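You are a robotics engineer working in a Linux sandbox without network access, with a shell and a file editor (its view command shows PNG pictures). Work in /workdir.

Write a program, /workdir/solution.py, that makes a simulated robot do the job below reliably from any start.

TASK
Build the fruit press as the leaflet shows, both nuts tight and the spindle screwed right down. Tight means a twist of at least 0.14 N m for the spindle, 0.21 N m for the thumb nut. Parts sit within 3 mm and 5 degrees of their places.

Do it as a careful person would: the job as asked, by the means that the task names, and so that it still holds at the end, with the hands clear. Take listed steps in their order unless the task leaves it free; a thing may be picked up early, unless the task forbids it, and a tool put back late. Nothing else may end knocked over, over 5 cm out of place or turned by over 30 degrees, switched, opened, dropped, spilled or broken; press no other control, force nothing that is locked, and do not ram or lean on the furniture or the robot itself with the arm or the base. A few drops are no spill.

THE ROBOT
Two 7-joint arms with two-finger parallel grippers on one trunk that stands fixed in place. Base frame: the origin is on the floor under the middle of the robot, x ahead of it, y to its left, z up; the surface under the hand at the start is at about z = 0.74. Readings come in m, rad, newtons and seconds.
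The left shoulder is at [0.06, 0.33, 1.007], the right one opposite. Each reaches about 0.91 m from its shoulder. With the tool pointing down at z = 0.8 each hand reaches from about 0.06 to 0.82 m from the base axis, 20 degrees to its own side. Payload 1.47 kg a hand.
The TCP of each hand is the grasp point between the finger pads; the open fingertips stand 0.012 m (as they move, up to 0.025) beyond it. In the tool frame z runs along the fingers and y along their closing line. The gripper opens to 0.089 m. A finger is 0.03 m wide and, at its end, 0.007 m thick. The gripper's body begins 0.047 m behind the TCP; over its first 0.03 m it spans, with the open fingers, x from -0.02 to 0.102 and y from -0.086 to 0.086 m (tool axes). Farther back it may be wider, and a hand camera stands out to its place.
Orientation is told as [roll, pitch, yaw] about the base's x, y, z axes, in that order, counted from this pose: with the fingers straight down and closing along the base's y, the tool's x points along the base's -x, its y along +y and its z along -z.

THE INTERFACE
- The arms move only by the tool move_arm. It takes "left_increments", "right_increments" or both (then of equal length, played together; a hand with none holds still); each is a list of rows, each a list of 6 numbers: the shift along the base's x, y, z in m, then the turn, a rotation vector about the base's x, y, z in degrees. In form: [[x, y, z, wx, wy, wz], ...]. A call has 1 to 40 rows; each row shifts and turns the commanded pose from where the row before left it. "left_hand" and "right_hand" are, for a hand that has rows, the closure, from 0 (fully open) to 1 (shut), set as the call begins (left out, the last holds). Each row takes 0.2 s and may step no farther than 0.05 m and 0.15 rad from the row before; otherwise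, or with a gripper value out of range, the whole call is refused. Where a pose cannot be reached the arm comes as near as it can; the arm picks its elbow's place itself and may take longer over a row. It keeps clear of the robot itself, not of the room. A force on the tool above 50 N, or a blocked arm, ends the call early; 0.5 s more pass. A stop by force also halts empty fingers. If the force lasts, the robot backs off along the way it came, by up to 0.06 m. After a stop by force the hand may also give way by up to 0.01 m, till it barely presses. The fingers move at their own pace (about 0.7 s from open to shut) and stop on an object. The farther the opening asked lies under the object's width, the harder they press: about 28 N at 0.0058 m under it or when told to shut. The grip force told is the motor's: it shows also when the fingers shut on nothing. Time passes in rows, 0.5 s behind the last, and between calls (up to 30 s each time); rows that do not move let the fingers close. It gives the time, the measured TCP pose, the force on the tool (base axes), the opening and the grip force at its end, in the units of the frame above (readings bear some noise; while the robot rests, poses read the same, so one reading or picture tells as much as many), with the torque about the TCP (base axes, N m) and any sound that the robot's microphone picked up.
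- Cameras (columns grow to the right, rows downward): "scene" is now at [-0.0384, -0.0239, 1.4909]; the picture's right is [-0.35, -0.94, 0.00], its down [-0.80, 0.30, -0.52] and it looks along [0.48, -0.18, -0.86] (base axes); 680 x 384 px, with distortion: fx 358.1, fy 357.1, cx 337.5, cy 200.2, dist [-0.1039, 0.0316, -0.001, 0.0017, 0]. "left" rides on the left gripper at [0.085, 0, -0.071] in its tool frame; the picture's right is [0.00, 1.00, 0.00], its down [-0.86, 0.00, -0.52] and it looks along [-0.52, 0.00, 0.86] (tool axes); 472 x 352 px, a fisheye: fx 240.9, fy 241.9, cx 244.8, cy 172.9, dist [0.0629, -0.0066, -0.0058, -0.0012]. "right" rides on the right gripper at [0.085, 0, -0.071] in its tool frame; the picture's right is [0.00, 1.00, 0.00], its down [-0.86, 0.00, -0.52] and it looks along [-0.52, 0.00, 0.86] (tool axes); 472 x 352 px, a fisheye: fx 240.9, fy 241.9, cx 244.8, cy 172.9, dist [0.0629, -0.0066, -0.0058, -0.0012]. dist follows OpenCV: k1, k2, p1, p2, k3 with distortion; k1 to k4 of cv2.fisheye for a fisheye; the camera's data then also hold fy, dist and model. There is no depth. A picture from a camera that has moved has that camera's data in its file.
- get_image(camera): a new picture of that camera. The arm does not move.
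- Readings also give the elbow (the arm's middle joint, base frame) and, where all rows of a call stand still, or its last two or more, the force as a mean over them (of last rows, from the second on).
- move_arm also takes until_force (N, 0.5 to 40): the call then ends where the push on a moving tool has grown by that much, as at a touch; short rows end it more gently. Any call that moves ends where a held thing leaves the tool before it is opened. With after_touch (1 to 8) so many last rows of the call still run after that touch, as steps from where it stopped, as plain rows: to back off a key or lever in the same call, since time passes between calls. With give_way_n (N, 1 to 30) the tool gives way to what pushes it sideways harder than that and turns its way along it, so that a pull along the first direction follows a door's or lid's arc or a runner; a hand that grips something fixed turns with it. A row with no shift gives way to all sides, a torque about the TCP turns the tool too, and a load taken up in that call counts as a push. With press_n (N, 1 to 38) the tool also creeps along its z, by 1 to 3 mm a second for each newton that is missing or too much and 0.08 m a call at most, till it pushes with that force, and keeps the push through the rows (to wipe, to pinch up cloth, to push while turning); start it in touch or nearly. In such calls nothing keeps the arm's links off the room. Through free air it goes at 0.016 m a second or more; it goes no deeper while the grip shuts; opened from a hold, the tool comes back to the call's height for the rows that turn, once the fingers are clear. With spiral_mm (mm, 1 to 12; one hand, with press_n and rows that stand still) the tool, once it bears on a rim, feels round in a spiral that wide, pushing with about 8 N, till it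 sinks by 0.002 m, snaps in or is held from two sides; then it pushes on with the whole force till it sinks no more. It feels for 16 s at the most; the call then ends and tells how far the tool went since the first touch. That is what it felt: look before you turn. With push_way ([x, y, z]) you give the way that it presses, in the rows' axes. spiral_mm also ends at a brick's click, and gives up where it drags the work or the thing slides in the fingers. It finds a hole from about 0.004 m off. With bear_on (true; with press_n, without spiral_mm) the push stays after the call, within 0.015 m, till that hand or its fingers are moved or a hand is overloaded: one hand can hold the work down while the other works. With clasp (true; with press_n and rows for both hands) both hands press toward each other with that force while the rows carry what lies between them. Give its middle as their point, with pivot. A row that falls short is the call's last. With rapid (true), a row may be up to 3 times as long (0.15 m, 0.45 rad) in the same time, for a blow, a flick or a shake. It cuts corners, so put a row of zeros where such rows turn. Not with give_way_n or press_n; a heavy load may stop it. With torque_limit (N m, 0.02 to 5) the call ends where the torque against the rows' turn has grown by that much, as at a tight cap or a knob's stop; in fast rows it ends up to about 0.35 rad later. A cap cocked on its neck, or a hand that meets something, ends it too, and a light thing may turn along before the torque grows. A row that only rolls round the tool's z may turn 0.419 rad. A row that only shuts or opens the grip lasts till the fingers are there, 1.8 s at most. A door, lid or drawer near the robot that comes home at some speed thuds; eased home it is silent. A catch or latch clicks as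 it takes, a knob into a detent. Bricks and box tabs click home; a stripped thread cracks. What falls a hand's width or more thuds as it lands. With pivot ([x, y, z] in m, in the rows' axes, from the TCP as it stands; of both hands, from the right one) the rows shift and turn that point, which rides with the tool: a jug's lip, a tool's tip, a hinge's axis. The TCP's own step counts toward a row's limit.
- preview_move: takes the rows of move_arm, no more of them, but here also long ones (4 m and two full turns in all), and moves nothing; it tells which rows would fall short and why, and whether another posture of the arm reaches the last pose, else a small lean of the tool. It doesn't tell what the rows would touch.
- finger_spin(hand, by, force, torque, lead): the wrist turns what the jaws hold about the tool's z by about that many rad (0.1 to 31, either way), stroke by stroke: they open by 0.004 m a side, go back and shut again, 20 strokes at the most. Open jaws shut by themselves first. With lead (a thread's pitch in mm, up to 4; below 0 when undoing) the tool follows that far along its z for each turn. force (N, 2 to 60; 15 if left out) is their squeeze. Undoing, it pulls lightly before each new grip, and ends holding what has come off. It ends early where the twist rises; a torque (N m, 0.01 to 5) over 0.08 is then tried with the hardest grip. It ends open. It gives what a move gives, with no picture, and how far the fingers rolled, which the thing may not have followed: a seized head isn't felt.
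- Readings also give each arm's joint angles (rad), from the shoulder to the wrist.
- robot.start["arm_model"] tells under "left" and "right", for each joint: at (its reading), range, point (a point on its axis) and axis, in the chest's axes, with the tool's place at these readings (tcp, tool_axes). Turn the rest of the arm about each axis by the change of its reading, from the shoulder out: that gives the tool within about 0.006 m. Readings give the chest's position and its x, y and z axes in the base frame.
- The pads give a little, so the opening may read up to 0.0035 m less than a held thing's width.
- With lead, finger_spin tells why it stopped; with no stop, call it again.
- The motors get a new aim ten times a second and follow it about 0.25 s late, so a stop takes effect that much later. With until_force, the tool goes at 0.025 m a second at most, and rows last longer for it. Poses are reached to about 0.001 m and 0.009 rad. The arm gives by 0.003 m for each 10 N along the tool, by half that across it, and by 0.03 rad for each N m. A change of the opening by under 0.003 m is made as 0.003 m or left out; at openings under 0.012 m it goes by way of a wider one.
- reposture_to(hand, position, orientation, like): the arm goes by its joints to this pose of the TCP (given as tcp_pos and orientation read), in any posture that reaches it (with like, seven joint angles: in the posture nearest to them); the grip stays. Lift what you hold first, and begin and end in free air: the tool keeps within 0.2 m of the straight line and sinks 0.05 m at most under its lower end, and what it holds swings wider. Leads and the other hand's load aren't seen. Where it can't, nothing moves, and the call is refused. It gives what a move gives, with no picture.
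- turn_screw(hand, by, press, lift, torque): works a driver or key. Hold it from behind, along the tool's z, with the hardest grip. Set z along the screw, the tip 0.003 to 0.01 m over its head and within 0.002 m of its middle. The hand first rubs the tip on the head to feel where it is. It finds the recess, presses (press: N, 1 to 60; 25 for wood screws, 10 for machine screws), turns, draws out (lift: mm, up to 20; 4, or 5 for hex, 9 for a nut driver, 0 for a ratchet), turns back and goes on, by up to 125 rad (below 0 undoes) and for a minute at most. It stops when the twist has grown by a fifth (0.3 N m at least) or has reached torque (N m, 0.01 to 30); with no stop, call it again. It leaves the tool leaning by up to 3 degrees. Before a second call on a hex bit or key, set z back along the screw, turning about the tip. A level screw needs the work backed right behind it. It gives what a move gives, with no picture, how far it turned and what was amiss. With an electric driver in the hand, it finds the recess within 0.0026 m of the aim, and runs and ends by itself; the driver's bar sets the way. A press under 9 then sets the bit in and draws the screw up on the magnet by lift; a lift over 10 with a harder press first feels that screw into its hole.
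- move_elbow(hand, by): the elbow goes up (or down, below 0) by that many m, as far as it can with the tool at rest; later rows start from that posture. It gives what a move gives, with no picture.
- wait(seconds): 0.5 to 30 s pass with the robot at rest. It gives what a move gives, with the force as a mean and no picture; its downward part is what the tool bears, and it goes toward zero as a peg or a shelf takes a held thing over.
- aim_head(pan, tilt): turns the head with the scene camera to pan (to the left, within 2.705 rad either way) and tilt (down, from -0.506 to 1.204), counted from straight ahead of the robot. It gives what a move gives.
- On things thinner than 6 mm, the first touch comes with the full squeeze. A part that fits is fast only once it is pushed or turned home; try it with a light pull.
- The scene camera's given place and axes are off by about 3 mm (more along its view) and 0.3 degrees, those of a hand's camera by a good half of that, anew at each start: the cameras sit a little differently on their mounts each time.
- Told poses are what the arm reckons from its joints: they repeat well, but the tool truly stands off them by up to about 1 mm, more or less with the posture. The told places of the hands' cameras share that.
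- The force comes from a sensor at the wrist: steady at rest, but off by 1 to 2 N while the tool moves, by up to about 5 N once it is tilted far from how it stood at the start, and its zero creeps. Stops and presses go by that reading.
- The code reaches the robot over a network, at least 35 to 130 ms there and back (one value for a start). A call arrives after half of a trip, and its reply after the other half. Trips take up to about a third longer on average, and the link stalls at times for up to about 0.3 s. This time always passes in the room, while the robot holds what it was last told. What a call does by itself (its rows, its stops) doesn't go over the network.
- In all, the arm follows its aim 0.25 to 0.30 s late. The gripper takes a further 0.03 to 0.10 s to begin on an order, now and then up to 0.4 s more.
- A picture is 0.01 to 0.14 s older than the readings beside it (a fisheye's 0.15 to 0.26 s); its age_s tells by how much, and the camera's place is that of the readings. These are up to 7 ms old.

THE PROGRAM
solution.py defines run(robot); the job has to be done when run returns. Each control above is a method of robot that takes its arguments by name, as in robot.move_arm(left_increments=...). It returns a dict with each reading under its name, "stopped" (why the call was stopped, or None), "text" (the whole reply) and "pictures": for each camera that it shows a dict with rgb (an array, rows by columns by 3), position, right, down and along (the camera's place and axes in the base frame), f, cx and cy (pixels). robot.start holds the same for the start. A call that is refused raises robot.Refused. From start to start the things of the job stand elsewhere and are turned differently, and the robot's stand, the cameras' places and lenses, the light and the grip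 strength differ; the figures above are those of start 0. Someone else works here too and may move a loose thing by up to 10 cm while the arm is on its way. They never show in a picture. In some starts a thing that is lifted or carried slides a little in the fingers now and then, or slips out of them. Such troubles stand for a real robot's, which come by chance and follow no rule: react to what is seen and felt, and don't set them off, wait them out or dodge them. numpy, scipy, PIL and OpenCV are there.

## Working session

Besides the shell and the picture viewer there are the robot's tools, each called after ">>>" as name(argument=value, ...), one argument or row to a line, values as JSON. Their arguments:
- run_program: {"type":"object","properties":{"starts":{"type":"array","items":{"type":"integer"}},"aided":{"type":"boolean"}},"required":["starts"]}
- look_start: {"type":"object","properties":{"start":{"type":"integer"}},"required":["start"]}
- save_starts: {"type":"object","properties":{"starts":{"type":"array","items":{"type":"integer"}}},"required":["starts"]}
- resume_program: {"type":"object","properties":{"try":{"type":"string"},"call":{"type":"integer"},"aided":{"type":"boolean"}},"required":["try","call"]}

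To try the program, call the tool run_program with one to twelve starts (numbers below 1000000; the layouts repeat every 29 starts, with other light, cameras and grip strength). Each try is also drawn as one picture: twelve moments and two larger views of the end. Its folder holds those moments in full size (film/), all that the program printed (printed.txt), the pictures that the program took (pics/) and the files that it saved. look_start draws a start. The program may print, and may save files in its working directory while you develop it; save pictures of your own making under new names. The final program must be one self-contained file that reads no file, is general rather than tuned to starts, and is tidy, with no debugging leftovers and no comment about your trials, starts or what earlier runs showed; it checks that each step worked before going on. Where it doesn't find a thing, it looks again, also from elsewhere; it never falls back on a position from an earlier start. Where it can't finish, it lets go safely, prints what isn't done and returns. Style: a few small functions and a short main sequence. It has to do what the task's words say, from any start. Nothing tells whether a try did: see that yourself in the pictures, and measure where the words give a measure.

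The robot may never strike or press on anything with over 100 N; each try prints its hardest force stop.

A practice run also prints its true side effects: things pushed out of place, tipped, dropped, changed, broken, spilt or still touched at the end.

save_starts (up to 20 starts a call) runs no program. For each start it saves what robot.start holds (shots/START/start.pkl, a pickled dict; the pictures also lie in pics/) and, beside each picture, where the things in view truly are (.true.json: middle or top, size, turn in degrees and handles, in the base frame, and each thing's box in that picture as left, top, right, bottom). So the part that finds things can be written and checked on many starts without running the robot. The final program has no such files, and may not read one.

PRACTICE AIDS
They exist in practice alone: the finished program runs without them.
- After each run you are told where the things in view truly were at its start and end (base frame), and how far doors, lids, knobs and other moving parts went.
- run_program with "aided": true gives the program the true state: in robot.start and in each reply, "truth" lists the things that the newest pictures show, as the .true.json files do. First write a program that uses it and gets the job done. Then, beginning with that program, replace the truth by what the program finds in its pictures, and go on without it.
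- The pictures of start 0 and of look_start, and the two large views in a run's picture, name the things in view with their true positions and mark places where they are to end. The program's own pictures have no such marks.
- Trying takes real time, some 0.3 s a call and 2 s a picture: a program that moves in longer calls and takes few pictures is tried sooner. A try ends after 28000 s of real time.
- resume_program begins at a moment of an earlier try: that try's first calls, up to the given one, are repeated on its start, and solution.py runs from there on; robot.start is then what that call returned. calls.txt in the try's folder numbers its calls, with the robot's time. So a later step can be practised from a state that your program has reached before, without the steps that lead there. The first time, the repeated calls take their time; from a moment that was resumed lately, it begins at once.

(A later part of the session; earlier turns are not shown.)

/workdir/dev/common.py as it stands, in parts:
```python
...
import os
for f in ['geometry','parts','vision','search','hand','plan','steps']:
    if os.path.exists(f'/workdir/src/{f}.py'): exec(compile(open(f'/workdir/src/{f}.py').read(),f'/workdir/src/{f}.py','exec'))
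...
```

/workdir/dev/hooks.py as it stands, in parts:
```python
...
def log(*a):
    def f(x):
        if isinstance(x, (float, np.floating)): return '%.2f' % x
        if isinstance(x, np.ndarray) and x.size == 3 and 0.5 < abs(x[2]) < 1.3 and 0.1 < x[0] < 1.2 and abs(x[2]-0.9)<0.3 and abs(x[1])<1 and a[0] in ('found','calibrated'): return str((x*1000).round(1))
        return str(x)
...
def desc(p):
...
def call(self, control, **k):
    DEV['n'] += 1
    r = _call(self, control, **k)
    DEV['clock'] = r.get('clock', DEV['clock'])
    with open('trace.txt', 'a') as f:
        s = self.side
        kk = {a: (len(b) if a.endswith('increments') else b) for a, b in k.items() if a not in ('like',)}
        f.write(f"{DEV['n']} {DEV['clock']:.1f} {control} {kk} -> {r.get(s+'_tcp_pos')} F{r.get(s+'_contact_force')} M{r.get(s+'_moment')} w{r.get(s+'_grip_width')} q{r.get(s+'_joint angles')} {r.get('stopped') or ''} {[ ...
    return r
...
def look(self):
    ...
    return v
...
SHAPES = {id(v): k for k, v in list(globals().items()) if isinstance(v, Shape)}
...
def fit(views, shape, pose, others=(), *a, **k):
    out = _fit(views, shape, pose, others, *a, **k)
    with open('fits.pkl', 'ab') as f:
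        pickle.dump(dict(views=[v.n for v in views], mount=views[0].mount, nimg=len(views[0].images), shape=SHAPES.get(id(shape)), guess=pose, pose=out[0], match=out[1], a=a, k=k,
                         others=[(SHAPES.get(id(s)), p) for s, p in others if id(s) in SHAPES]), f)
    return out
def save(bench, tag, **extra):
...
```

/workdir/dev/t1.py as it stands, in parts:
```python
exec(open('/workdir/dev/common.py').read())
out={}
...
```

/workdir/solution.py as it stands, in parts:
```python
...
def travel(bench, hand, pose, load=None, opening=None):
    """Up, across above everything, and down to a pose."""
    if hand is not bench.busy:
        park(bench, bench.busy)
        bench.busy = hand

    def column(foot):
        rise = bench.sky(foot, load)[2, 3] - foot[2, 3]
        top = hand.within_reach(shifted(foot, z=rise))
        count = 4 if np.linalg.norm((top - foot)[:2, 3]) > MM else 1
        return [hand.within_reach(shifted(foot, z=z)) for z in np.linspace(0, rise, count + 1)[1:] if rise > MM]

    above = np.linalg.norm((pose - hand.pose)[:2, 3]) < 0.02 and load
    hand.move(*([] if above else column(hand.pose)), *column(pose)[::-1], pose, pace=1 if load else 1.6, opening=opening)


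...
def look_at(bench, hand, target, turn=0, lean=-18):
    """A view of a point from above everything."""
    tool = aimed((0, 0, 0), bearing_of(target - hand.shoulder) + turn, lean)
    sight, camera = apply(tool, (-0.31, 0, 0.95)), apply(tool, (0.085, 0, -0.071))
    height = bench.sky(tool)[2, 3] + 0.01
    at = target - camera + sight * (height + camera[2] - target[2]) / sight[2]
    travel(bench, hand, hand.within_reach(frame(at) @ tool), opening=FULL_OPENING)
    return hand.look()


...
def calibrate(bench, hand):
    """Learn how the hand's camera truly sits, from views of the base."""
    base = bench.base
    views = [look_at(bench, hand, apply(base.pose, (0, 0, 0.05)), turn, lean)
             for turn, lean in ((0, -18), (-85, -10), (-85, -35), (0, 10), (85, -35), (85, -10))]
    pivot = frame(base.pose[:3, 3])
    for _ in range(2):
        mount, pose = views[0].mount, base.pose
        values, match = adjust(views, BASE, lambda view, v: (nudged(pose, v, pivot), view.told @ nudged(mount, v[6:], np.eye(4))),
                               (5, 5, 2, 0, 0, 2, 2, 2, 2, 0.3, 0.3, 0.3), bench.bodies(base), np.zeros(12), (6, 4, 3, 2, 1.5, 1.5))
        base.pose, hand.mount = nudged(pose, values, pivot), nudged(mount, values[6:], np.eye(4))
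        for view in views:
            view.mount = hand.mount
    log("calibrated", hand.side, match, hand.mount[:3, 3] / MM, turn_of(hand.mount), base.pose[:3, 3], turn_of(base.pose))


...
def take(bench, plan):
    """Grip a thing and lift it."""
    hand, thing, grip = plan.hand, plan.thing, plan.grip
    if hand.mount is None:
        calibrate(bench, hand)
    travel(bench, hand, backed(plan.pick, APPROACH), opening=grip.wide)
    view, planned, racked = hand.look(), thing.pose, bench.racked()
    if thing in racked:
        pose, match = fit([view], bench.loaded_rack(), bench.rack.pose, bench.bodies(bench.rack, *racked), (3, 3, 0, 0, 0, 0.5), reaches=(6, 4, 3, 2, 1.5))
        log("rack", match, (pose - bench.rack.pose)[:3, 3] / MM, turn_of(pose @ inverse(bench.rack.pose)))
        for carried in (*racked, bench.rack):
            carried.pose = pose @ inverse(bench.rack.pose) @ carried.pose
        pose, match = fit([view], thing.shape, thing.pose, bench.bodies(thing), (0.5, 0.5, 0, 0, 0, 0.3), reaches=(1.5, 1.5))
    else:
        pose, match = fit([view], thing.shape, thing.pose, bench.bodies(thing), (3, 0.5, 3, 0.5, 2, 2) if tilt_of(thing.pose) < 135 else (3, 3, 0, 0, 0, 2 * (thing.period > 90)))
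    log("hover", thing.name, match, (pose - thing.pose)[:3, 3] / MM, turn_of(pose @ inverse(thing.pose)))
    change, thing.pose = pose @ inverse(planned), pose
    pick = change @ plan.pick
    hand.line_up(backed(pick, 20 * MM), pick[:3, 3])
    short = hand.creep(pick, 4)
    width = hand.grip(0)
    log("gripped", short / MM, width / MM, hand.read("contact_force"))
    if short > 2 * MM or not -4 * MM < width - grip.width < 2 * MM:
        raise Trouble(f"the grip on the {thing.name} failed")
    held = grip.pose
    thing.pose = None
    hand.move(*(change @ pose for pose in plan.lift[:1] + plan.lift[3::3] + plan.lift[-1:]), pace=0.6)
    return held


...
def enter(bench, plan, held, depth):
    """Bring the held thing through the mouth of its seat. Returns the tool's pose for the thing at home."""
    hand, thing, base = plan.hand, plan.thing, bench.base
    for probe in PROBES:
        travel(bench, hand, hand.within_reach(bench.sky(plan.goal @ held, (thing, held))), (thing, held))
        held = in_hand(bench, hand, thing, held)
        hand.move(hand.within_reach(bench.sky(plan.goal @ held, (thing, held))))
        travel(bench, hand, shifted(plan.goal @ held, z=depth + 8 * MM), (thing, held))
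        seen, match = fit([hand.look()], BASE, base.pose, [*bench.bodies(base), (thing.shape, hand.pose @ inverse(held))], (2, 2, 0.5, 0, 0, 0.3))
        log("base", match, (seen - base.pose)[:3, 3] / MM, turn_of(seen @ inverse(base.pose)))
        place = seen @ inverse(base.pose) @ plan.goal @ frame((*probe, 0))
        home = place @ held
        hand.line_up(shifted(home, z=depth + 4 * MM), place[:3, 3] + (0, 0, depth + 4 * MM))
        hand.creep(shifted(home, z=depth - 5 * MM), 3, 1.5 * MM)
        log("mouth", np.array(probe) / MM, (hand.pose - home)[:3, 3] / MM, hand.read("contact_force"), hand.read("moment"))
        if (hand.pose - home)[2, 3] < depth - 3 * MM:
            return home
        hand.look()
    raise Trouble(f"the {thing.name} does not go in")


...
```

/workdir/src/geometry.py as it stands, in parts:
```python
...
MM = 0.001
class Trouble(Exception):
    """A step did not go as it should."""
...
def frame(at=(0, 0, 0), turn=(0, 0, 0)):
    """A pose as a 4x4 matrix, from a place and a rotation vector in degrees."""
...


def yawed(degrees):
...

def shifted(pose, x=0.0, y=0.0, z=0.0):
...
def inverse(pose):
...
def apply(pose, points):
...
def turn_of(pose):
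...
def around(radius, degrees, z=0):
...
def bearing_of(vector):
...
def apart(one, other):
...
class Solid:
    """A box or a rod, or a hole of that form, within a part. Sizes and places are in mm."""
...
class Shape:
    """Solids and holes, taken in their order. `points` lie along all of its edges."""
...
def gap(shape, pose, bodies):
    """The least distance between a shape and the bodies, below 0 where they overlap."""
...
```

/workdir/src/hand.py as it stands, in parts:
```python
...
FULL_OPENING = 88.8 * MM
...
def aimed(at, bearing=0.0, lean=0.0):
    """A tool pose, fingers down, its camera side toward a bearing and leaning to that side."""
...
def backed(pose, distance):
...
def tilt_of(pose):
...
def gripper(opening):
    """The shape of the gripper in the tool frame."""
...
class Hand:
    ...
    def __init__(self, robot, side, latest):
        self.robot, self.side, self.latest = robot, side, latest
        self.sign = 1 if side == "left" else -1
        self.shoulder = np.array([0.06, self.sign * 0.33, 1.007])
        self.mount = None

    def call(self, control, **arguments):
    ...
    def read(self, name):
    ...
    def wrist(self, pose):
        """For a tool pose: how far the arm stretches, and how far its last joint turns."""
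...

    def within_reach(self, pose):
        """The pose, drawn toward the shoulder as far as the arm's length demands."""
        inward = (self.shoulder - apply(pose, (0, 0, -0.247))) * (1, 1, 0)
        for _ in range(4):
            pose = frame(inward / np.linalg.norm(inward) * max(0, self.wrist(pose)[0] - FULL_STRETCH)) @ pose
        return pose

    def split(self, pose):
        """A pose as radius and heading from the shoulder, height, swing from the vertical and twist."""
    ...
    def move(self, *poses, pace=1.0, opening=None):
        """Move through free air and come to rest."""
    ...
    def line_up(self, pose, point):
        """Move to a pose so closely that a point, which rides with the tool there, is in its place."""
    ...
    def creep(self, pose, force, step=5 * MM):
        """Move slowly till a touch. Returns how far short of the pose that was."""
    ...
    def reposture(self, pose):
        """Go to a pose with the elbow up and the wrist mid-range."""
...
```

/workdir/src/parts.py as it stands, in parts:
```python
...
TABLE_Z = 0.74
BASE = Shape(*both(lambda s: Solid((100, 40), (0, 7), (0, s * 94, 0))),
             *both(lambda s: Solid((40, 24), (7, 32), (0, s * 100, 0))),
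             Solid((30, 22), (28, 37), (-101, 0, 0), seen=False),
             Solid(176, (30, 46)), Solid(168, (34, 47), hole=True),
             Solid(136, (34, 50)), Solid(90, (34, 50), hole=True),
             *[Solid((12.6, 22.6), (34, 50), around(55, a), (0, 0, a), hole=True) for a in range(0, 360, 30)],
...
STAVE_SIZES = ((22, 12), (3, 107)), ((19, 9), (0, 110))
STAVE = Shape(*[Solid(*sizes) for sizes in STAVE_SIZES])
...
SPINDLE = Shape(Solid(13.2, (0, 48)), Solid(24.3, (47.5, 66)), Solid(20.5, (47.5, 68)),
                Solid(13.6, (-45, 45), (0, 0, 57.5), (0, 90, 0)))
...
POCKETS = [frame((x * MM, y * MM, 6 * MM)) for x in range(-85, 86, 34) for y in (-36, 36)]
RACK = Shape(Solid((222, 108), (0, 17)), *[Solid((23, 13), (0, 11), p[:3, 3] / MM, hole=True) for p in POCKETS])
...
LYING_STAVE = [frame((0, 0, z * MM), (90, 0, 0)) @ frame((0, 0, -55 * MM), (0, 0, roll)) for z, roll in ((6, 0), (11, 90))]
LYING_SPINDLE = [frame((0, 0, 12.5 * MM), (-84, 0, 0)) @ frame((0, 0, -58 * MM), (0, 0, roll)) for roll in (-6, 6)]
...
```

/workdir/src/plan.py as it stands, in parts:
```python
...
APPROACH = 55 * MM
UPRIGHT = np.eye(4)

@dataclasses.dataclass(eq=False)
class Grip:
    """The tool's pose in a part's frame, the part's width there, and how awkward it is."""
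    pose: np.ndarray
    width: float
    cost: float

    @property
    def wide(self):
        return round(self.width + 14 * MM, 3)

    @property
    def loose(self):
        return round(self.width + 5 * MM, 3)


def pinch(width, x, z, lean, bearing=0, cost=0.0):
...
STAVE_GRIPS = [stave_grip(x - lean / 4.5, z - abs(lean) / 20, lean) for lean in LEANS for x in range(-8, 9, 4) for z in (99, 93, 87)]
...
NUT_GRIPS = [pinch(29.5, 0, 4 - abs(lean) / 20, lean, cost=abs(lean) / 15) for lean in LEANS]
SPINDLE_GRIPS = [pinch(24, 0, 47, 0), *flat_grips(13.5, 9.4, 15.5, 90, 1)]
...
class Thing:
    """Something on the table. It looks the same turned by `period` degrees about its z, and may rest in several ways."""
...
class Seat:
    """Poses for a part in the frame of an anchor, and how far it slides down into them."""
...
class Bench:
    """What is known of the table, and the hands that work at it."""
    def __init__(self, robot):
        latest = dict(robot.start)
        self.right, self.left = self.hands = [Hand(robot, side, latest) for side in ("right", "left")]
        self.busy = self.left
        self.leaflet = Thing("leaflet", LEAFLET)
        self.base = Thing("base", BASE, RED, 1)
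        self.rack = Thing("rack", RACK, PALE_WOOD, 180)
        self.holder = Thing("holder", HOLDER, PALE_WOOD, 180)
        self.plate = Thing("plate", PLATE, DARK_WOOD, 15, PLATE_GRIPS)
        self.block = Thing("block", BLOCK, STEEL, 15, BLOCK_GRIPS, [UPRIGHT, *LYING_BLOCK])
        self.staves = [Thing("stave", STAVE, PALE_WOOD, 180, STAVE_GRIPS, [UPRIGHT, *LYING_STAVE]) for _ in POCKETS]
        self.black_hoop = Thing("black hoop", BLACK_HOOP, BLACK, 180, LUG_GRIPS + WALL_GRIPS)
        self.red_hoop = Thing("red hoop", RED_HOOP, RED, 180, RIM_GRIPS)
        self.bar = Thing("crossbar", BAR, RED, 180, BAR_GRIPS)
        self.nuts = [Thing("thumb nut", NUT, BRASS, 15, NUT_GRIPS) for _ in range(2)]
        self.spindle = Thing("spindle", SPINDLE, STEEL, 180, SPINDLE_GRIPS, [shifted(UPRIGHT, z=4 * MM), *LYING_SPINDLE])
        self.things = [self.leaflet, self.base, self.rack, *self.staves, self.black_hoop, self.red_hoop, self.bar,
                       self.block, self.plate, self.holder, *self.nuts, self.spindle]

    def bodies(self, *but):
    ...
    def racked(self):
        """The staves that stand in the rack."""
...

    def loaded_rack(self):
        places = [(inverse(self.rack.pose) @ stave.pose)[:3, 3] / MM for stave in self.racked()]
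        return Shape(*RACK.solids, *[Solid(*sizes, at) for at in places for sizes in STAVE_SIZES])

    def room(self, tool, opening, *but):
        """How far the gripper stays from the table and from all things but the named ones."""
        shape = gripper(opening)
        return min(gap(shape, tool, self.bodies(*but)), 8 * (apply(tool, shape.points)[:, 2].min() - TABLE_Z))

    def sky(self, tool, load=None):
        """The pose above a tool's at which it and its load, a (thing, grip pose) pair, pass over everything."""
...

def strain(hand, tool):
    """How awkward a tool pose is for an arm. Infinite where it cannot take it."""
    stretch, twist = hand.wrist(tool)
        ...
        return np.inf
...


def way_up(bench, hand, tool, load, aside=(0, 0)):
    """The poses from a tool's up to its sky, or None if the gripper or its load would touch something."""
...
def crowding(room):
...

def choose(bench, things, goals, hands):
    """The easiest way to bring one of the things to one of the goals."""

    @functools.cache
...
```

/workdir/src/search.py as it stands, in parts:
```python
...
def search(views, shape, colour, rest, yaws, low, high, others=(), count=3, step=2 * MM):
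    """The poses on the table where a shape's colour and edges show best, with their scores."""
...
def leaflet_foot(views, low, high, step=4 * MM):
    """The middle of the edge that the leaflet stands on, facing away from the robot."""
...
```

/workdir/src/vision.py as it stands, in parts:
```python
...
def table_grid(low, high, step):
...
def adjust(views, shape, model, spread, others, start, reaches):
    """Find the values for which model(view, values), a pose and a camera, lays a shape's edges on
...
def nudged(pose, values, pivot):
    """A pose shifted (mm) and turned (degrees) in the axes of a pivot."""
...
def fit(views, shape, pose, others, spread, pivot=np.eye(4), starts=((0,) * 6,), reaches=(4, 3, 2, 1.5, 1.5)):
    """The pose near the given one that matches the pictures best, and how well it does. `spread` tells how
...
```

```bash
cd /workdir && python - <<'EOF'
p=open('src/plan.py').read()
i=p.index("@dataclasses.dataclass\nclass Plan:"); j=p.index("def strain(")
p=p[:i]+'''@dataclasses.dataclass
class Plan:
    hand: Hand
    thing: Thing
    grip: Grip
    pick: np.ndarray
    lift: list
    seat: Seat
    place: np.ndarray

    @property
    def goal(self):
        return self.seat.anchor.pose @ self.place


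'''+p[j:]
i=p.index("def choose(")
p=p[:i]+'''def choose(bench, things, seat):
    """The easiest way to bring one of the things into a seat, or None."""

    @functools.cache
    def picking(hand, thing, grip, twin):
        tool = thing.pose @ twins[twin] @ grip.pose
        room = min(bench.room(tool, grip.shut, thing), *(bench.room(backed(tool, back), grip.wide, thing) for back in (0, 0.02, APPROACH)))
        asides = [(0, 0)] + [around(size, angle)[:2] for size in (0.025, 0.05) for angle in range(0, 360, 45)]
        if crowding(room) < np.inf and gap(gripper(grip.wide), tool, [(thing.shape, thing.pose)]) > 0.5 * MM:
            for aside in asides if thing is bench.bar else asides[:1]:
                if lift := way_up(bench, hand, tool, (thing, grip), aside):
                    return crowding(room), tool, lift
        return np.inf, None, None

    @functools.cache
    def placing(hand, grip, place):
        tool = seat.anchor.pose @ places[place] @ grip.pose
        cost = crowding(min(bench.room(tool, opening, things[0]) for opening in (grip.shut, grip.loose)))
        return cost if cost < np.inf and way_up(bench, hand, tool, (things[0], grip)) else np.inf

    twins, options = things[0].twins, []
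    places = [place @ twin for place in seat.places for twin in twins]
    for hand, grip in itertools.product(bench.hands, things[0].grips):
        ends = [(strain(hand, seat.anchor.pose @ place @ grip.pose), number) for number, place in enumerate(places)]
        ends = [end for end in ends if end[0] < np.inf]
        for thing, twin in itertools.product(things, range(len(twins))) if ends else ():
            start = grip.cost + 0.8 * (hand is not bench.busy) + strain(hand, thing.pose @ twins[twin] @ grip.pose)
            start -= 6 * np.linalg.norm(thing.pose[:3, 3] - bench.right.shoulder)
            options += [(start + end, hand, grip, thing, twin, place) for end, place in ends if start < np.inf]
    least, best = np.inf, None
    for cost, hand, grip, thing, twin, place in sorted(options, key=lambda option: option[0]):
        if cost < least and cost + placing(hand, grip, place) < least:
            extra, tool, lift = picking(hand, thing, grip, twin)
            if cost + placing(hand, grip, place) + extra < least:
                least, best = cost + placing(hand, grip, place) + extra, Plan(hand, thing, grip, tool, lift, seat, places[place])
    return best


def detour(bench, things, seat):
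    """A way to put one of the things down where it can be taken again and brought into a seat, or None."""
    stand_in = dataclasses.replace(things[0])
    for stop in bench.stopovers(things[0]):
        if plan := choose(bench, things, stop):
            stand_in.pose = plan.goal
            if choose(bench, [stand_in], seat):
                return plan
    return None
'''
p=p.replace('''    @property
    def wide(self):''','''    @property
    def shut(self):
        return round(self.width, 3)

    @property
    def wide(self):''')
p=p.replace('''    def room(self''','''    def free_spots(self, thing):
        """Points on the table with room for a thing, the nearest to the press first."""
        spots = table_grid((0.26, -0.66), (0.63, 0.3), 0.04).reshape(-1, 3)
        taken = np.vstack([apply(pose, shape.points) for shape, pose in self.bodies(thing)])
        room = np.linalg.norm(spots[:, None, :2] - taken[:, :2], axis=-1).min(1) - thing.shape.high[0]
        return sorted(spots[room > min(0.045, 0.8 * room.max())], key=lambda spot: np.linalg.norm(spot - self.base.pose[:3, 3]))

    def stopovers(self, thing):
        """Seats where a thing can be put down for a new grip."""
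        if thing.shape is STAVE:
            empty = [pocket for pocket in POCKETS if all(apart(stave.pose, self.rack.pose @ pocket) > 5 * MM for stave in self.racked())]
            empty.sort(key=lambda pocket: apart(self.rack.pose @ pocket, self.base.pose))
            yield from (Seat(self.rack, [pocket], 11 * MM) for pocket in empty[:6])
        if thing is self.spindle:
            yield Seat(self.holder, [frame((0, 0, 18 * MM), (0, 0, yaw)) for yaw in range(0, 180, 20)], 12 * MM)
        for spot in self.free_spots(thing)[:18:3] if thing is not self.spindle else ():
            yield from (Seat(self.table, [frame(spot, (0, 0, yaw))], 0) for yaw in range(0, thing.period, 45))

    def room(self''')
p=p.replace('''        self.leaflet = Thing(''','''        self.table = Thing("table", None, pose=UPRIGHT)
        self.leaflet = Thing(''')
open('src/plan.py','w').write(p)
EOF
cat > src/look.py <<'EOF'


# ---------------------------------------------------------------- looking about

STATIONS = (0.36, 45), (0.60, 42), (0.56, 8), (0.56, -26), (0.34, -38), (0.30, 2)
TABLE = (0.15, -0.92), (1.0, 0.38)


def rise(bench, hand, load=None, height=0.0):
    """The poses that take a hand straight up, above everything and to a height."""
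    foot = hand.pose
    heights = np.linspace(0, max(bench.sky(foot, load)[2, 3], height) - foot[2, 3], 5)[1:]
    return [hand.within_reach(shifted(foot, z=z)) for z in heights if z > MM]


def travel(bench, hand, pose, load=None, opening=None):
    """Up, across above everything, and down to a pose."""
    if hand is not bench.busy:
        park(bench)
    height = max(bench.sky(end, load)[2, 3] for end in (hand.pose, pose))
    if not load and (hand is not bench.busy or hand.contorted()):
        height += 0.05
        hand.move(*rise(bench, hand, height=height))
        hand.reposture(hand.within_reach(shifted(pose, z=height - pose[2, 3])))
    bench.busy = hand
    down = [hand.within_reach(shifted(pose, z=z)) for z in np.linspace(height - pose[2, 3], 0, 4)]
    hand.move(*rise(bench, hand, load, height), *down, pace=1 if load else 1.5, opening=opening)


def park(bench):
    hand = bench.busy
    hand.move(*rise(bench, hand, height=bench.sky(hand.pose)[2, 3] + 0.05))
    hand.reposture(aimed((0.25, hand.sign * 0.55, 1.1), hand.sign * 45))


def look_at(bench, hand, target, turn=0, lean=-18):
    """A view of a point from above everything."""
    tool = aimed((0, 0, 0), bearing_of(target - hand.shoulder) + turn, lean)
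    sight, camera = apply(tool, (-0.31, 0, 0.95)), apply(tool, (0.085, 0, -0.071))
    height = bench.sky(tool)[2, 3] + 0.01
    at = target - camera + sight * (height + camera[2] - target[2]) / sight[2]
    travel(bench, hand, hand.within_reach(frame(at) @ tool), opening=FULL_OPENING)
    return hand.look()


def look_around(bench, hand, target):
    return [look_at(bench, hand, target, turn, lean) for turn, lean in ((0, -25), (-80, 0), (80, 0))]


def sweep(bench, turn=0):
    hand, views = bench.right, []
    for radius, heading in STATIONS:
        pose = aimed(hand.shoulder * (1, 1, 0) + around(radius, heading, 1.07), heading + turn, -18)
        travel(bench, hand, pose, opening=FULL_OPENING)
        views.append(hand.look())
    return views


def calibrate(bench, hand):
    """Learn how the hand's camera truly sits, from views of the base."""
    base = bench.base
    views = [look_at(bench, hand, apply(base.pose, (0, 0, 0.05)), turn, lean)
             for turn, lean in ((0, -18), (-85, -10), (-85, -35), (0, 10), (85, -35), (85, -10))]
    pose = base.pose
    for _ in range(2):
        mount, guess = views[0].mount, pose
        values, match = adjust(views, BASE, lambda view, v: (nudged(guess, v, guess), view.told @ nudged(mount, v[6:], np.eye(4))),
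                               (5, 5, 2, 0, 0, 2, 2, 2, 2, 0.3, 0.3, 0.3), bench.bodies(base), np.zeros(12), (6, 4, 3, 2, 1.5, 1.5))
        pose, hand.mount = nudged(guess, values, guess), nudged(mount, values[6:], np.eye(4))
        for view in views:
            view.mount = hand.mount
    log("calibrated", hand.side, match, hand.mount[:3, 3] / MM, turn_of(hand.mount), pose[:3, 3], turn_of(pose))
    return pose


def refit(bench, thing, views, pose, spread):
    """Fit a resting thing from a guess of its pose, with a spread along and about the robot's axes."""
    shape, others = bench.looks(thing)
    return fit(views, shape, pose, others, spread, inverse(pose) @ frame((pose @ thing.middle)[:3, 3]), reaches=(6, 4, 3, 2, 1.5, 1.5))


def sightings(bench, thing, views, low, high):
    """Where a thing seems to be within an area, as (score, pose) pairs, the likeliest first."""
    (shape, others), found = bench.looks(thing), []
    for rest in thing.rests:
        upright = rest is UPRIGHT
        extent = np.abs(apply(rest, shape.points)[:, :2]).max()
        yaws = [0] if upright and thing.period < 90 else np.arange(0, thing.period if upright else 360, np.degrees(5 * MM / extent))
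        for score, guess in search(views, shape, thing.colour, rest, yaws, low, high, others, count=2):
            pose, match = refit(bench, thing, views, guess, (3, 3, 0, 0, 0, 3 * (len(yaws) > 1)) if upright else (3, 3, 2, 3, 3, 3))
            found.append((min(score, 1) + match, pose, score, match))
    found.sort(key=lambda sighting: -sighting[0])
    log("found", thing.name, *(f"{s:.2f}+{m:.2f} {(p @ thing.middle)[:3, 3] * 1000} t{180 - tilt_of(p):.0f}" for _, p, s, m in found[:2]))
    return [sighting[:2] for sighting in found]


def survey(bench):
    views = sweep(bench)
    bench.leaflet.pose = leaflet_foot(views, (0.45, -0.92), (1.3, 0.5))
    bench.base.pose = sightings(bench, bench.base, views, *TABLE)[0][1]
    bench.base.pose = calibrate(bench, bench.right)
    for view in views:
        view.mount = bench.right.mount
    for thing in bench.things[2:]:
        if thing not in bench.staves:
            bench.put(thing, sightings(bench, thing, views, *TABLE)[0][1])


def locate(bench, thing, near):
    """Find a thing, first near a point and then anywhere on the table."""

    def hints():
        yield near
        for turn in (0, 70):
            yield from ((pose @ thing.middle)[:3, 3] for _, pose in sightings(bench, thing, sweep(bench, turn), *TABLE)[:3])

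    for hint in hints():
        hand = bench.right
        reach = 0.12 + thing.shape.radius
        views = [look_at(bench, hand, hint)]
        score, pose = sightings(bench, thing, views, hint - reach, hint + reach)[0]
        if score < 1.3 or tilt_of(pose) < 179.9 or np.linalg.norm((pose[:3, 3] - hint)[:2]) > 0.03:
            views += look_around(bench, hand, pose[:3, 3] if score > 1 else hint)
            score, pose = sightings(bench, thing, views, hint - reach, hint + reach)[0]
        if score > 1:
            return bench.put(thing, pose)
    raise Trouble(f"the {thing.name} is nowhere to be seen")
EOF
cat > src/steps.py <<'EOF'


# ---------------------------------------------------------------- picking and placing

PROBES = [(0, 0), (0, 0), *(around(1.6 * MM, angle)[:2] for angle in (0, 180, 90, 270))]


def hover(bench, plan):
    """Look at the thing from just above. Returns how it has shifted from where the plan expects it."""
    hand, thing, planned = plan.hand, plan.thing, plan.thing.pose
    travel(bench, hand, backed(plan.pick, APPROACH), opening=plan.grip.wide)
    view, seen = hand.look(), bench.rack if thing in bench.racked() else thing
    pose, match = refit(bench, seen, [view], seen.pose, (3, 3, 0, 0, 0, 1.5 * (tilt_of(planned) < 170 or thing.period > 90)))
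    log("hover", seen.name, match, (pose - seen.pose)[:3, 3] / MM, turn_of(pose @ inverse(seen.pose)))
    if match < 0.3:
        raise Trouble(f"the {seen.name} is not where it was")
    bench.put(seen, pose)
    return thing.pose @ inverse(planned)


def close_on(hand, tool, grip):
    """Feel the last way to a pose and close the fingers on what should be there."""
    hand.line_up(backed(tool, 28 * MM), tool[:3, 3])
    short = hand.creep(tool, 4)
    width = hand.grip(0) if short < 3 * MM else 0
    log("gripped", short / MM, width / MM, hand.read("contact_force"))
    if not -3 * MM < width - grip.width < 2 * MM:
        hand.grip(grip.wide)
        hand.move(backed(tool, APPROACH), pace=0.5)
        raise Trouble("the grip has failed")


def take(bench, plan):
    """Grip a thing and lift it."""
    hand = plan.hand
    if hand.mount is None:
        calibrate(bench, hand)
    change = hover(bench, plan)
    close_on(hand, change @ plan.pick, plan.grip)
    hand.held, plan.thing.pose = plan.grip.pose, None
    hand.move(*(hand.within_reach(change @ pose) for pose in plan.lift[:1] + plan.lift[3::3] + plan.lift[-1:]), pace=0.6)


def in_hand(hand, thing):
    """Measure how a thing sits in the fingers, from the edges that stay when the hand moves."""
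    view, here = hand.look(), hand.pose
    asides = [shifted(here, *around(0.025, bearing_of(here[:3, 1]) + angle)) for angle in range(45, 360, 90)]
    hand.move(min(asides, key=lambda pose: abs(hand.wrist(pose)[0] - 0.45)))
    view.images.append(hand.look().image)
    pads = frame(apply(hand.held, (0, 0, 0.015)), (0, 0, bearing_of(hand.held[:3, 1]) - 90))
    slips = [(0, 0, z, 0, pitch, 0) for z in (0, -2.5, -5) for pitch in (0, -2, 2, -4.5, 4.5, -8, 8)]
    pose, match = fit([view], thing.shape, here @ inverse(hand.held), (), (1, 0.5, 3, 1, 2.5, 1), pads, slips)
    change = hand.held @ inverse(here) @ pose
    log("in hand", thing.name, match, "foot", change[:3, 3] / MM, turn_of(change))
    if match > 0.4:
        hand.held = inverse(pose) @ here
    return match > 0.4


def enter(bench, plan):
    """Bring the held thing through the mouth of its seat. Returns the tool's pose for the thing at home."""
    hand, thing, anchor, depth = plan.hand, plan.thing, plan.seat.anchor, plan.seat.depth
    for probe in PROBES:
        travel(bench, hand, bench.sky(plan.goal @ hand.held, (thing, hand.held)), (thing, hand.held))
        if not in_hand(hand, thing):
            continue
        above, place = shifted(plan.goal @ hand.held, z=depth + 9 * MM), plan.goal
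        travel(bench, hand, shifted(above, z=15 * MM), (thing, hand.held))
        if hand.creep(above, 4) > 4 * MM:
            continue
        if anchor is not bench.table:
            shape, others = bench.looks(anchor)
            seen, match = fit([hand.look()], shape, anchor.pose, [*others, (thing.shape, hand.pose @ inverse(hand.held))], (2, 2, 0.5, 0, 0, 0.3))
            log("anchor", match, (seen - anchor.pose)[:3, 3] / MM, turn_of(seen @ inverse(anchor.pose)))
            place = seen @ plan.place @ frame((*probe, 0))
        home = place @ hand.held
        hand.line_up(shifted(home, z=depth + 4 * MM), place[:3, 3] + (0, 0, depth + 4 * MM))
        hand.creep(shifted(home, z=depth - 7 * MM), 3, 1.5 * MM)
        log("mouth", np.array(probe) / MM, (hand.pose - home)[:3, 3] / MM - (0, 0, depth / MM), hand.read("contact_force"), hand.read("moment"))
        if (hand.pose - home)[2, 3] < max(depth - 4.5 * MM, 0) + (2 * MM if depth else 5 * MM):
            return home
    raise Trouble(f"the {thing.name} does not go in")


def let_go(bench, plan):
    hand = plan.hand
    hand.held = None
    hand.grip(plan.grip.loose)
    hand.move(hand.within_reach(backed(hand.pose, 0.04) if plan.thing is bench.spindle else shifted(hand.pose, z=0.04)), pace=0.6)


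def put(bench, plan):
    """Bring the held thing home, let go and see that it sits there."""
    hand, thing = plan.hand, plan.thing
    home = enter(bench, plan)
    if plan.seat.depth > 7 * MM:
        hand.creep(shifted(home, z=-4 * MM), 8, 3 * MM)
    log("touch", (hand.pose - home)[:3, 3] / MM, hand.read("contact_force"), hand.read("moment"), hand.read("grip_width") / MM)
    let_go(bench, plan)
    thing.pose = plan.goal
    pose, match = fit([hand.look()], thing.shape, thing.pose, bench.bodies(thing), (1.5, 1.5, 3, 1, 1, 1), thing.middle)
    log("placed", match, (pose - thing.pose)[:3, 3] / MM, turn_of(pose @ inverse(thing.pose)))


def recover(bench, plan):
    """After a mishap: put down what is still held, and find the thing again."""
    hand, thing = plan.hand, plan.thing
    if hand.held is not None and hand.read("grip_width") > plan.grip.width / 2:
        spot = frame(bench.free_spots(thing)[0]) @ yawed(bearing_of(plan.goal[:3, 0])) @ hand.held
        travel(bench, hand, bench.sky(spot, (thing, hand.held)), (thing, hand.held))
        hand.creep(shifted(spot, z=-3 * MM), 6)
        let_go(bench, plan)
    near = hand.pose[:3, 3] * (1, 1, 0) + (0, 0, TABLE_Z) if thing.pose is None else thing.pose[:3, 3]
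    hand.held = None
    if thing in bench.racked():
        locate(bench, bench.rack, bench.rack.pose[:3, 3])
    else:
        locate(bench, thing, near)


def install(bench, things, seat):
    """Bring one of the things into a seat. Returns which."""
    for _ in range(8):
        plan = choose(bench, things, seat) or detour(bench, things, seat)
        if plan is None:
            raise Trouble(f"there is no way to grip the {things[0].name}")
        log("PLAN", plan.thing.name, plan.seat.anchor.name, plan.place[:3, 3] / MM, desc(plan))
        try:
            take(bench, plan)
            put(bench, plan)
        except Trouble as trouble:
            print(f"{plan.thing.name}: {trouble}")
            recover(bench, plan)
            continue
        if plan.seat is seat:
            return plan.thing
    raise Trouble(f"the {things[0].name} could not be put in its place")


# ---------------------------------------------------------------- screwing

def tighten(bench, thing, grip, pitch, stroke, torque):
    """Screw a nut or the spindle down from above until it is tight."""
    hand = bench.right
    pose, match = fit(look_around(bench, hand, (thing.pose @ thing.middle)[:3, 3]), thing.shape, thing.pose, bench.bodies(thing),
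                      (1, 1, 2, 0, 0, 5 * (thing.period > 90)), thing.middle)
    log("sits", match, (pose - thing.pose)[:3, 3] / MM, turn_of(pose @ inverse(thing.pose)))
    thing.pose = pose
    for _ in range(20):
        tool = min((thing.pose @ twin @ grip.pose for twin in thing.twins), key=lambda pose: abs(hand.wrist(pose)[1] - 55))
        if np.linalg.norm((tool - hand.pose)[:2, 3]) > 5 * MM or hand.contorted():
            travel(bench, hand, backed(tool, 28 * MM), opening=grip.wide)
        close_on(hand, tool, grip)
        by = stroke or np.radians(hand.wrist(tool)[1] + 125)
        reply = hand.call("finger_spin", hand=hand.side, by=by, lead=pitch / MM, torque=torque, force=20)
        rolled = reply["fingers rolled"]
        thing.pose = thing.pose @ frame((0, 0, -pitch * rolled / (2 * np.pi)), (0, 0, -np.degrees(rolled)))
        log("spun", by, hand.wrist(hand.pose)[1], (thing.pose[2, 3] - TABLE_Z) / MM, (hand.pose @ inverse(grip.pose))[2, 3] / MM - 740, extras(reply))
        hand.move(backed(hand.pose, 28 * MM), opening=grip.wide)
        if rolled < by - 0.05:
            hand.look()
            return
    raise Trouble(f"the {thing.name} does not get tight")


# ---------------------------------------------------------------- the job

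def on_base(bench, z, depth, at=(0, 0), yaws=(0,)):
    return Seat(bench.base, [frame(np.multiply((*at, z), MM), (0, 0, yaw)) for yaw in yaws], depth * MM)


def mount(bench, thing, seat):
    locate(bench, thing, thing.pose[:3, 3])
    install(bench, [thing], seat)
    save(bench, thing.name.replace(" ", "_"))


def mount_staves(bench):
    loose = list(bench.staves)
    locate(bench, bench.rack, bench.rack.pose[:3, 3])
    for angle in (90, 270, 60, 120, 240, 300, 30, 150, 210, 330, 0, 180):
        loose.remove(install(bench, loose, on_base(bench, 34, 16, around(55, angle)[:2], [angle + 90])))
    save(bench, "staves")


def mount_nut(bench, nut, side):
    mount(bench, nut, on_base(bench, 209, 5, (0, side * 100)))
    tighten(bench, nut, NUT_GRIPS[3], 1.5 * MM, 30, 0.35)


def mount_spindle(bench):
    mount(bench, bench.spindle, on_base(bench, 196, 4, yaws=range(0, 180, 20)))
    tighten(bench, bench.spindle, SPINDLE_GRIPS[0], 4 * MM, None, 0.25)
EOF
cat > src/main.py <<'EOF'


def run(robot):
    bench = Bench(robot)
    survey(bench)
    save(bench, "survey")
    mount(bench, bench.plate, on_base(bench, 34, 16))
    mount(bench, bench.block, on_base(bench, 48, 28))
    mount_staves(bench)
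    mount(bench, bench.black_hoop, on_base(bench, 50, 94))
    mount(bench, bench.red_hoop, on_base(bench, 126, 18))
    mount(bench, bench.bar, on_base(bench, 184, 30, yaws=[90]))
    mount_nut(bench, bench.nuts[0], -1)
    mount_nut(bench, bench.nuts[1], 1)
    mount_spindle(bench)
    park(bench)
EOF
python - <<'EOF'
p=open('/workdir/src/plan.py').read()
i=p.index("    def loaded_rack("); j=p.index("    def free_spots(")
p=p[:i]+'''    def looks(self, thing):
        """The shape to look for, which for the rack includes its staves, and the bodies that may hide it."""
        if thing is not self.rack:
            return thing.shape, self.bodies(thing)
        places = [inverse(thing.pose) @ stave.pose for stave in self.racked()] if thing.pose is not None else POCKETS
        staves = [Solid(*sizes, place[:3, 3] / MM) for place in places for sizes in STAVE_SIZES]
        return Shape(*RACK.solids, *staves), self.bodies(thing, *self.racked())

    def put(self, thing, pose):
        """Note a thing's pose. The rack's staves go with it."""
        if thing is self.rack:
            for stave, pocket in zip(self.staves, POCKETS) if thing.pose is None else ():
                stave.pose = pose @ pocket
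            for stave in self.racked() if thing.pose is not None else ():
                stave.pose = pose @ inverse(thing.pose) @ stave.pose
        thing.pose = pose

'''+p[j:]
open('/workdir/src/plan.py','w').write(p)
p=open('/workdir/src/parts.py').read()
import re
p=re.sub(r"FULL_RACK = .*\n","",p)
open('/workdir/src/parts.py','w').write(p)
h=open('/workdir/src/hand.py').read()
h=h.replace("        self.mount = None\n","        self.mount = self.held = None\n")
h=h.replace('''    def within_reach(''','''    def contorted(self):
        joints = self.read("joint angles")
        return abs(joints[2]) > 0.7 or abs(joints[6]) > 2.7

    def within_reach(''')
open('/workdir/src/hand.py','w').write(h)
h=open('/workdir/dev/hooks.py').read()
h+='''def extras(r): return [l for l in r['text'].split('\\n') if not l.startswith(('left_','chest','head','clock','right_el','right_joint a','right_tcp','right_ori','right_mean','right_grip','right_cont','right joints'))]
'''
h=h.replace("shape=SHAPES.get(id(shape)),","shape=SHAPES.get(id(shape),'RACK'),")
open('/workdir/dev/hooks.py','w').write(h)
c=open('/workdir/dev/common.py').read()
c=c.replace("'plan','steps']","'plan','look','steps']")
open('/workdir/dev/common.py','w').write(c)
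EOF
cat > dev/build.sh <<'EOF'
cd /workdir; cat src/geometry.py src/parts.py src/vision.py src/search.py src/hand.py src/plan.py src/look.py src/steps.py dev/hooks.py ${1:-src/main.py} > solution.py; python -c "import ast;ast.parse(open('solution.py').read())"
EOF
python - <<'EOF'
import sys; sys.path.insert(0,'/workdir/dev')
from common import *
for name,shape,rests,grips,th in (('sp',SPINDLE,LYING_SPINDLE,SPINDLE_GRIPS[1:],Thing('',SPINDLE,None,180)),('st',STAVE,LYING_STAVE,STAVE_GRIPS[-12:],Thing('',STAVE,None,180))):
  for r in rests:
    T=frame((0,0,TABLE_Z))@r; print(name,'low',(apply(T,shape.points)[:,2].min()-TABLE_Z)*1000)
    for g in grips:
        o=[(round(tilt_of(T@tw@g.pose)),round((apply(T@tw@g.pose,gripper(round(g.width,3)).points)[:,2].min()-TABLE_Z)*1000,1),round(gap(gripper(g.wide),T@tw@g.pose,[(shape,T)])*1000,1)) for tw in th.twins if tilt_of(T@tw@g.pose)<65]
        print('   ',[tuple(map(float,x)) for x in o[:1]],len(o),end='')
    print()
EOF
grep -n "q\[" runs/018_start0/trace.txt | sed -n '2p;40p' | cut -c1-300
```

```text
sp low -0.6780535076245098
    [(49.0, -16.6, -6.3)] 1    [(49.0, -8.0, -6.3)] 1    [(39.0, -4.3, -1.4)] 1    [(39.0, -4.3, -1.4)] 1    [(30.0, 0.0, 2.0)] 1    [(30.0, 0.0, 2.0)] 1
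sp low -0.5571347503070534
    [(49.0, -16.6, -6.3)] 1    [(49.0, -8.0, -6.3)] 1    [(39.0, -4.3, -1.4)] 1    [(39.0, -4.3, -1.4)] 1    [(30.0, 0.0, 2.0)] 1    [(30.0, 0.0, 2.0)] 1
st low 0.0
    [] 0    [] 0    [] 0    [] 0    [] 0    [] 0    [(55.0, -35.7, 7.0)] 2    [(55.0, -14.3, 7.0)] 2    [(45.0, -10.9, 7.0)] 2    [(45.0, -10.9, 7.0)] 2    [(35.0, -6.9, 7.0)] 2    [(35.0, -6.9, 7.0)] 2
st low 0.0
    [(55.0, -25.7, 7.0)] 2    [(55.0, -4.3, 7.0)] 2    [(45.0, -1.0, 7.0)] 2    [(45.0, -0.9, 7.0)] 2    [(35.0, 3.1, 7.0)] 2    [(35.0, 3.1, 7.0)] 2    [] 0    [] 0    [] 0    [] 0    [] 0    [] 0
3:60 112.7 move_arm {'right_increments': 11, 'rapid': True, 'right_hand': 0.48198198198198205} -> [0.2432, -0.1176, 0.8242] F[0.0, 0.0, 0.0] M[0.0, 0.0, 0.0] w0.0459 q[0.41, -0.302, 0.604, 2.747, -0.044, 0.819, -0.845]  [("right joints allow a turn about the tool's z of", [4.712, -2.269])]
59:116 180.7 move_arm {'right_increments': 2, 'rapid': False} -> [0.4146, -0.141, 0.9806] F[0.0, -0.6, -1.4] M[0.03, -0.01, -0.01] w0.0135 q[0.937, -0.398, -0.859, 2.538, 0.927, 0.986, -2.035]  [("right joints allow a turn about the tool's z of", [5.061, -2.443])]
```

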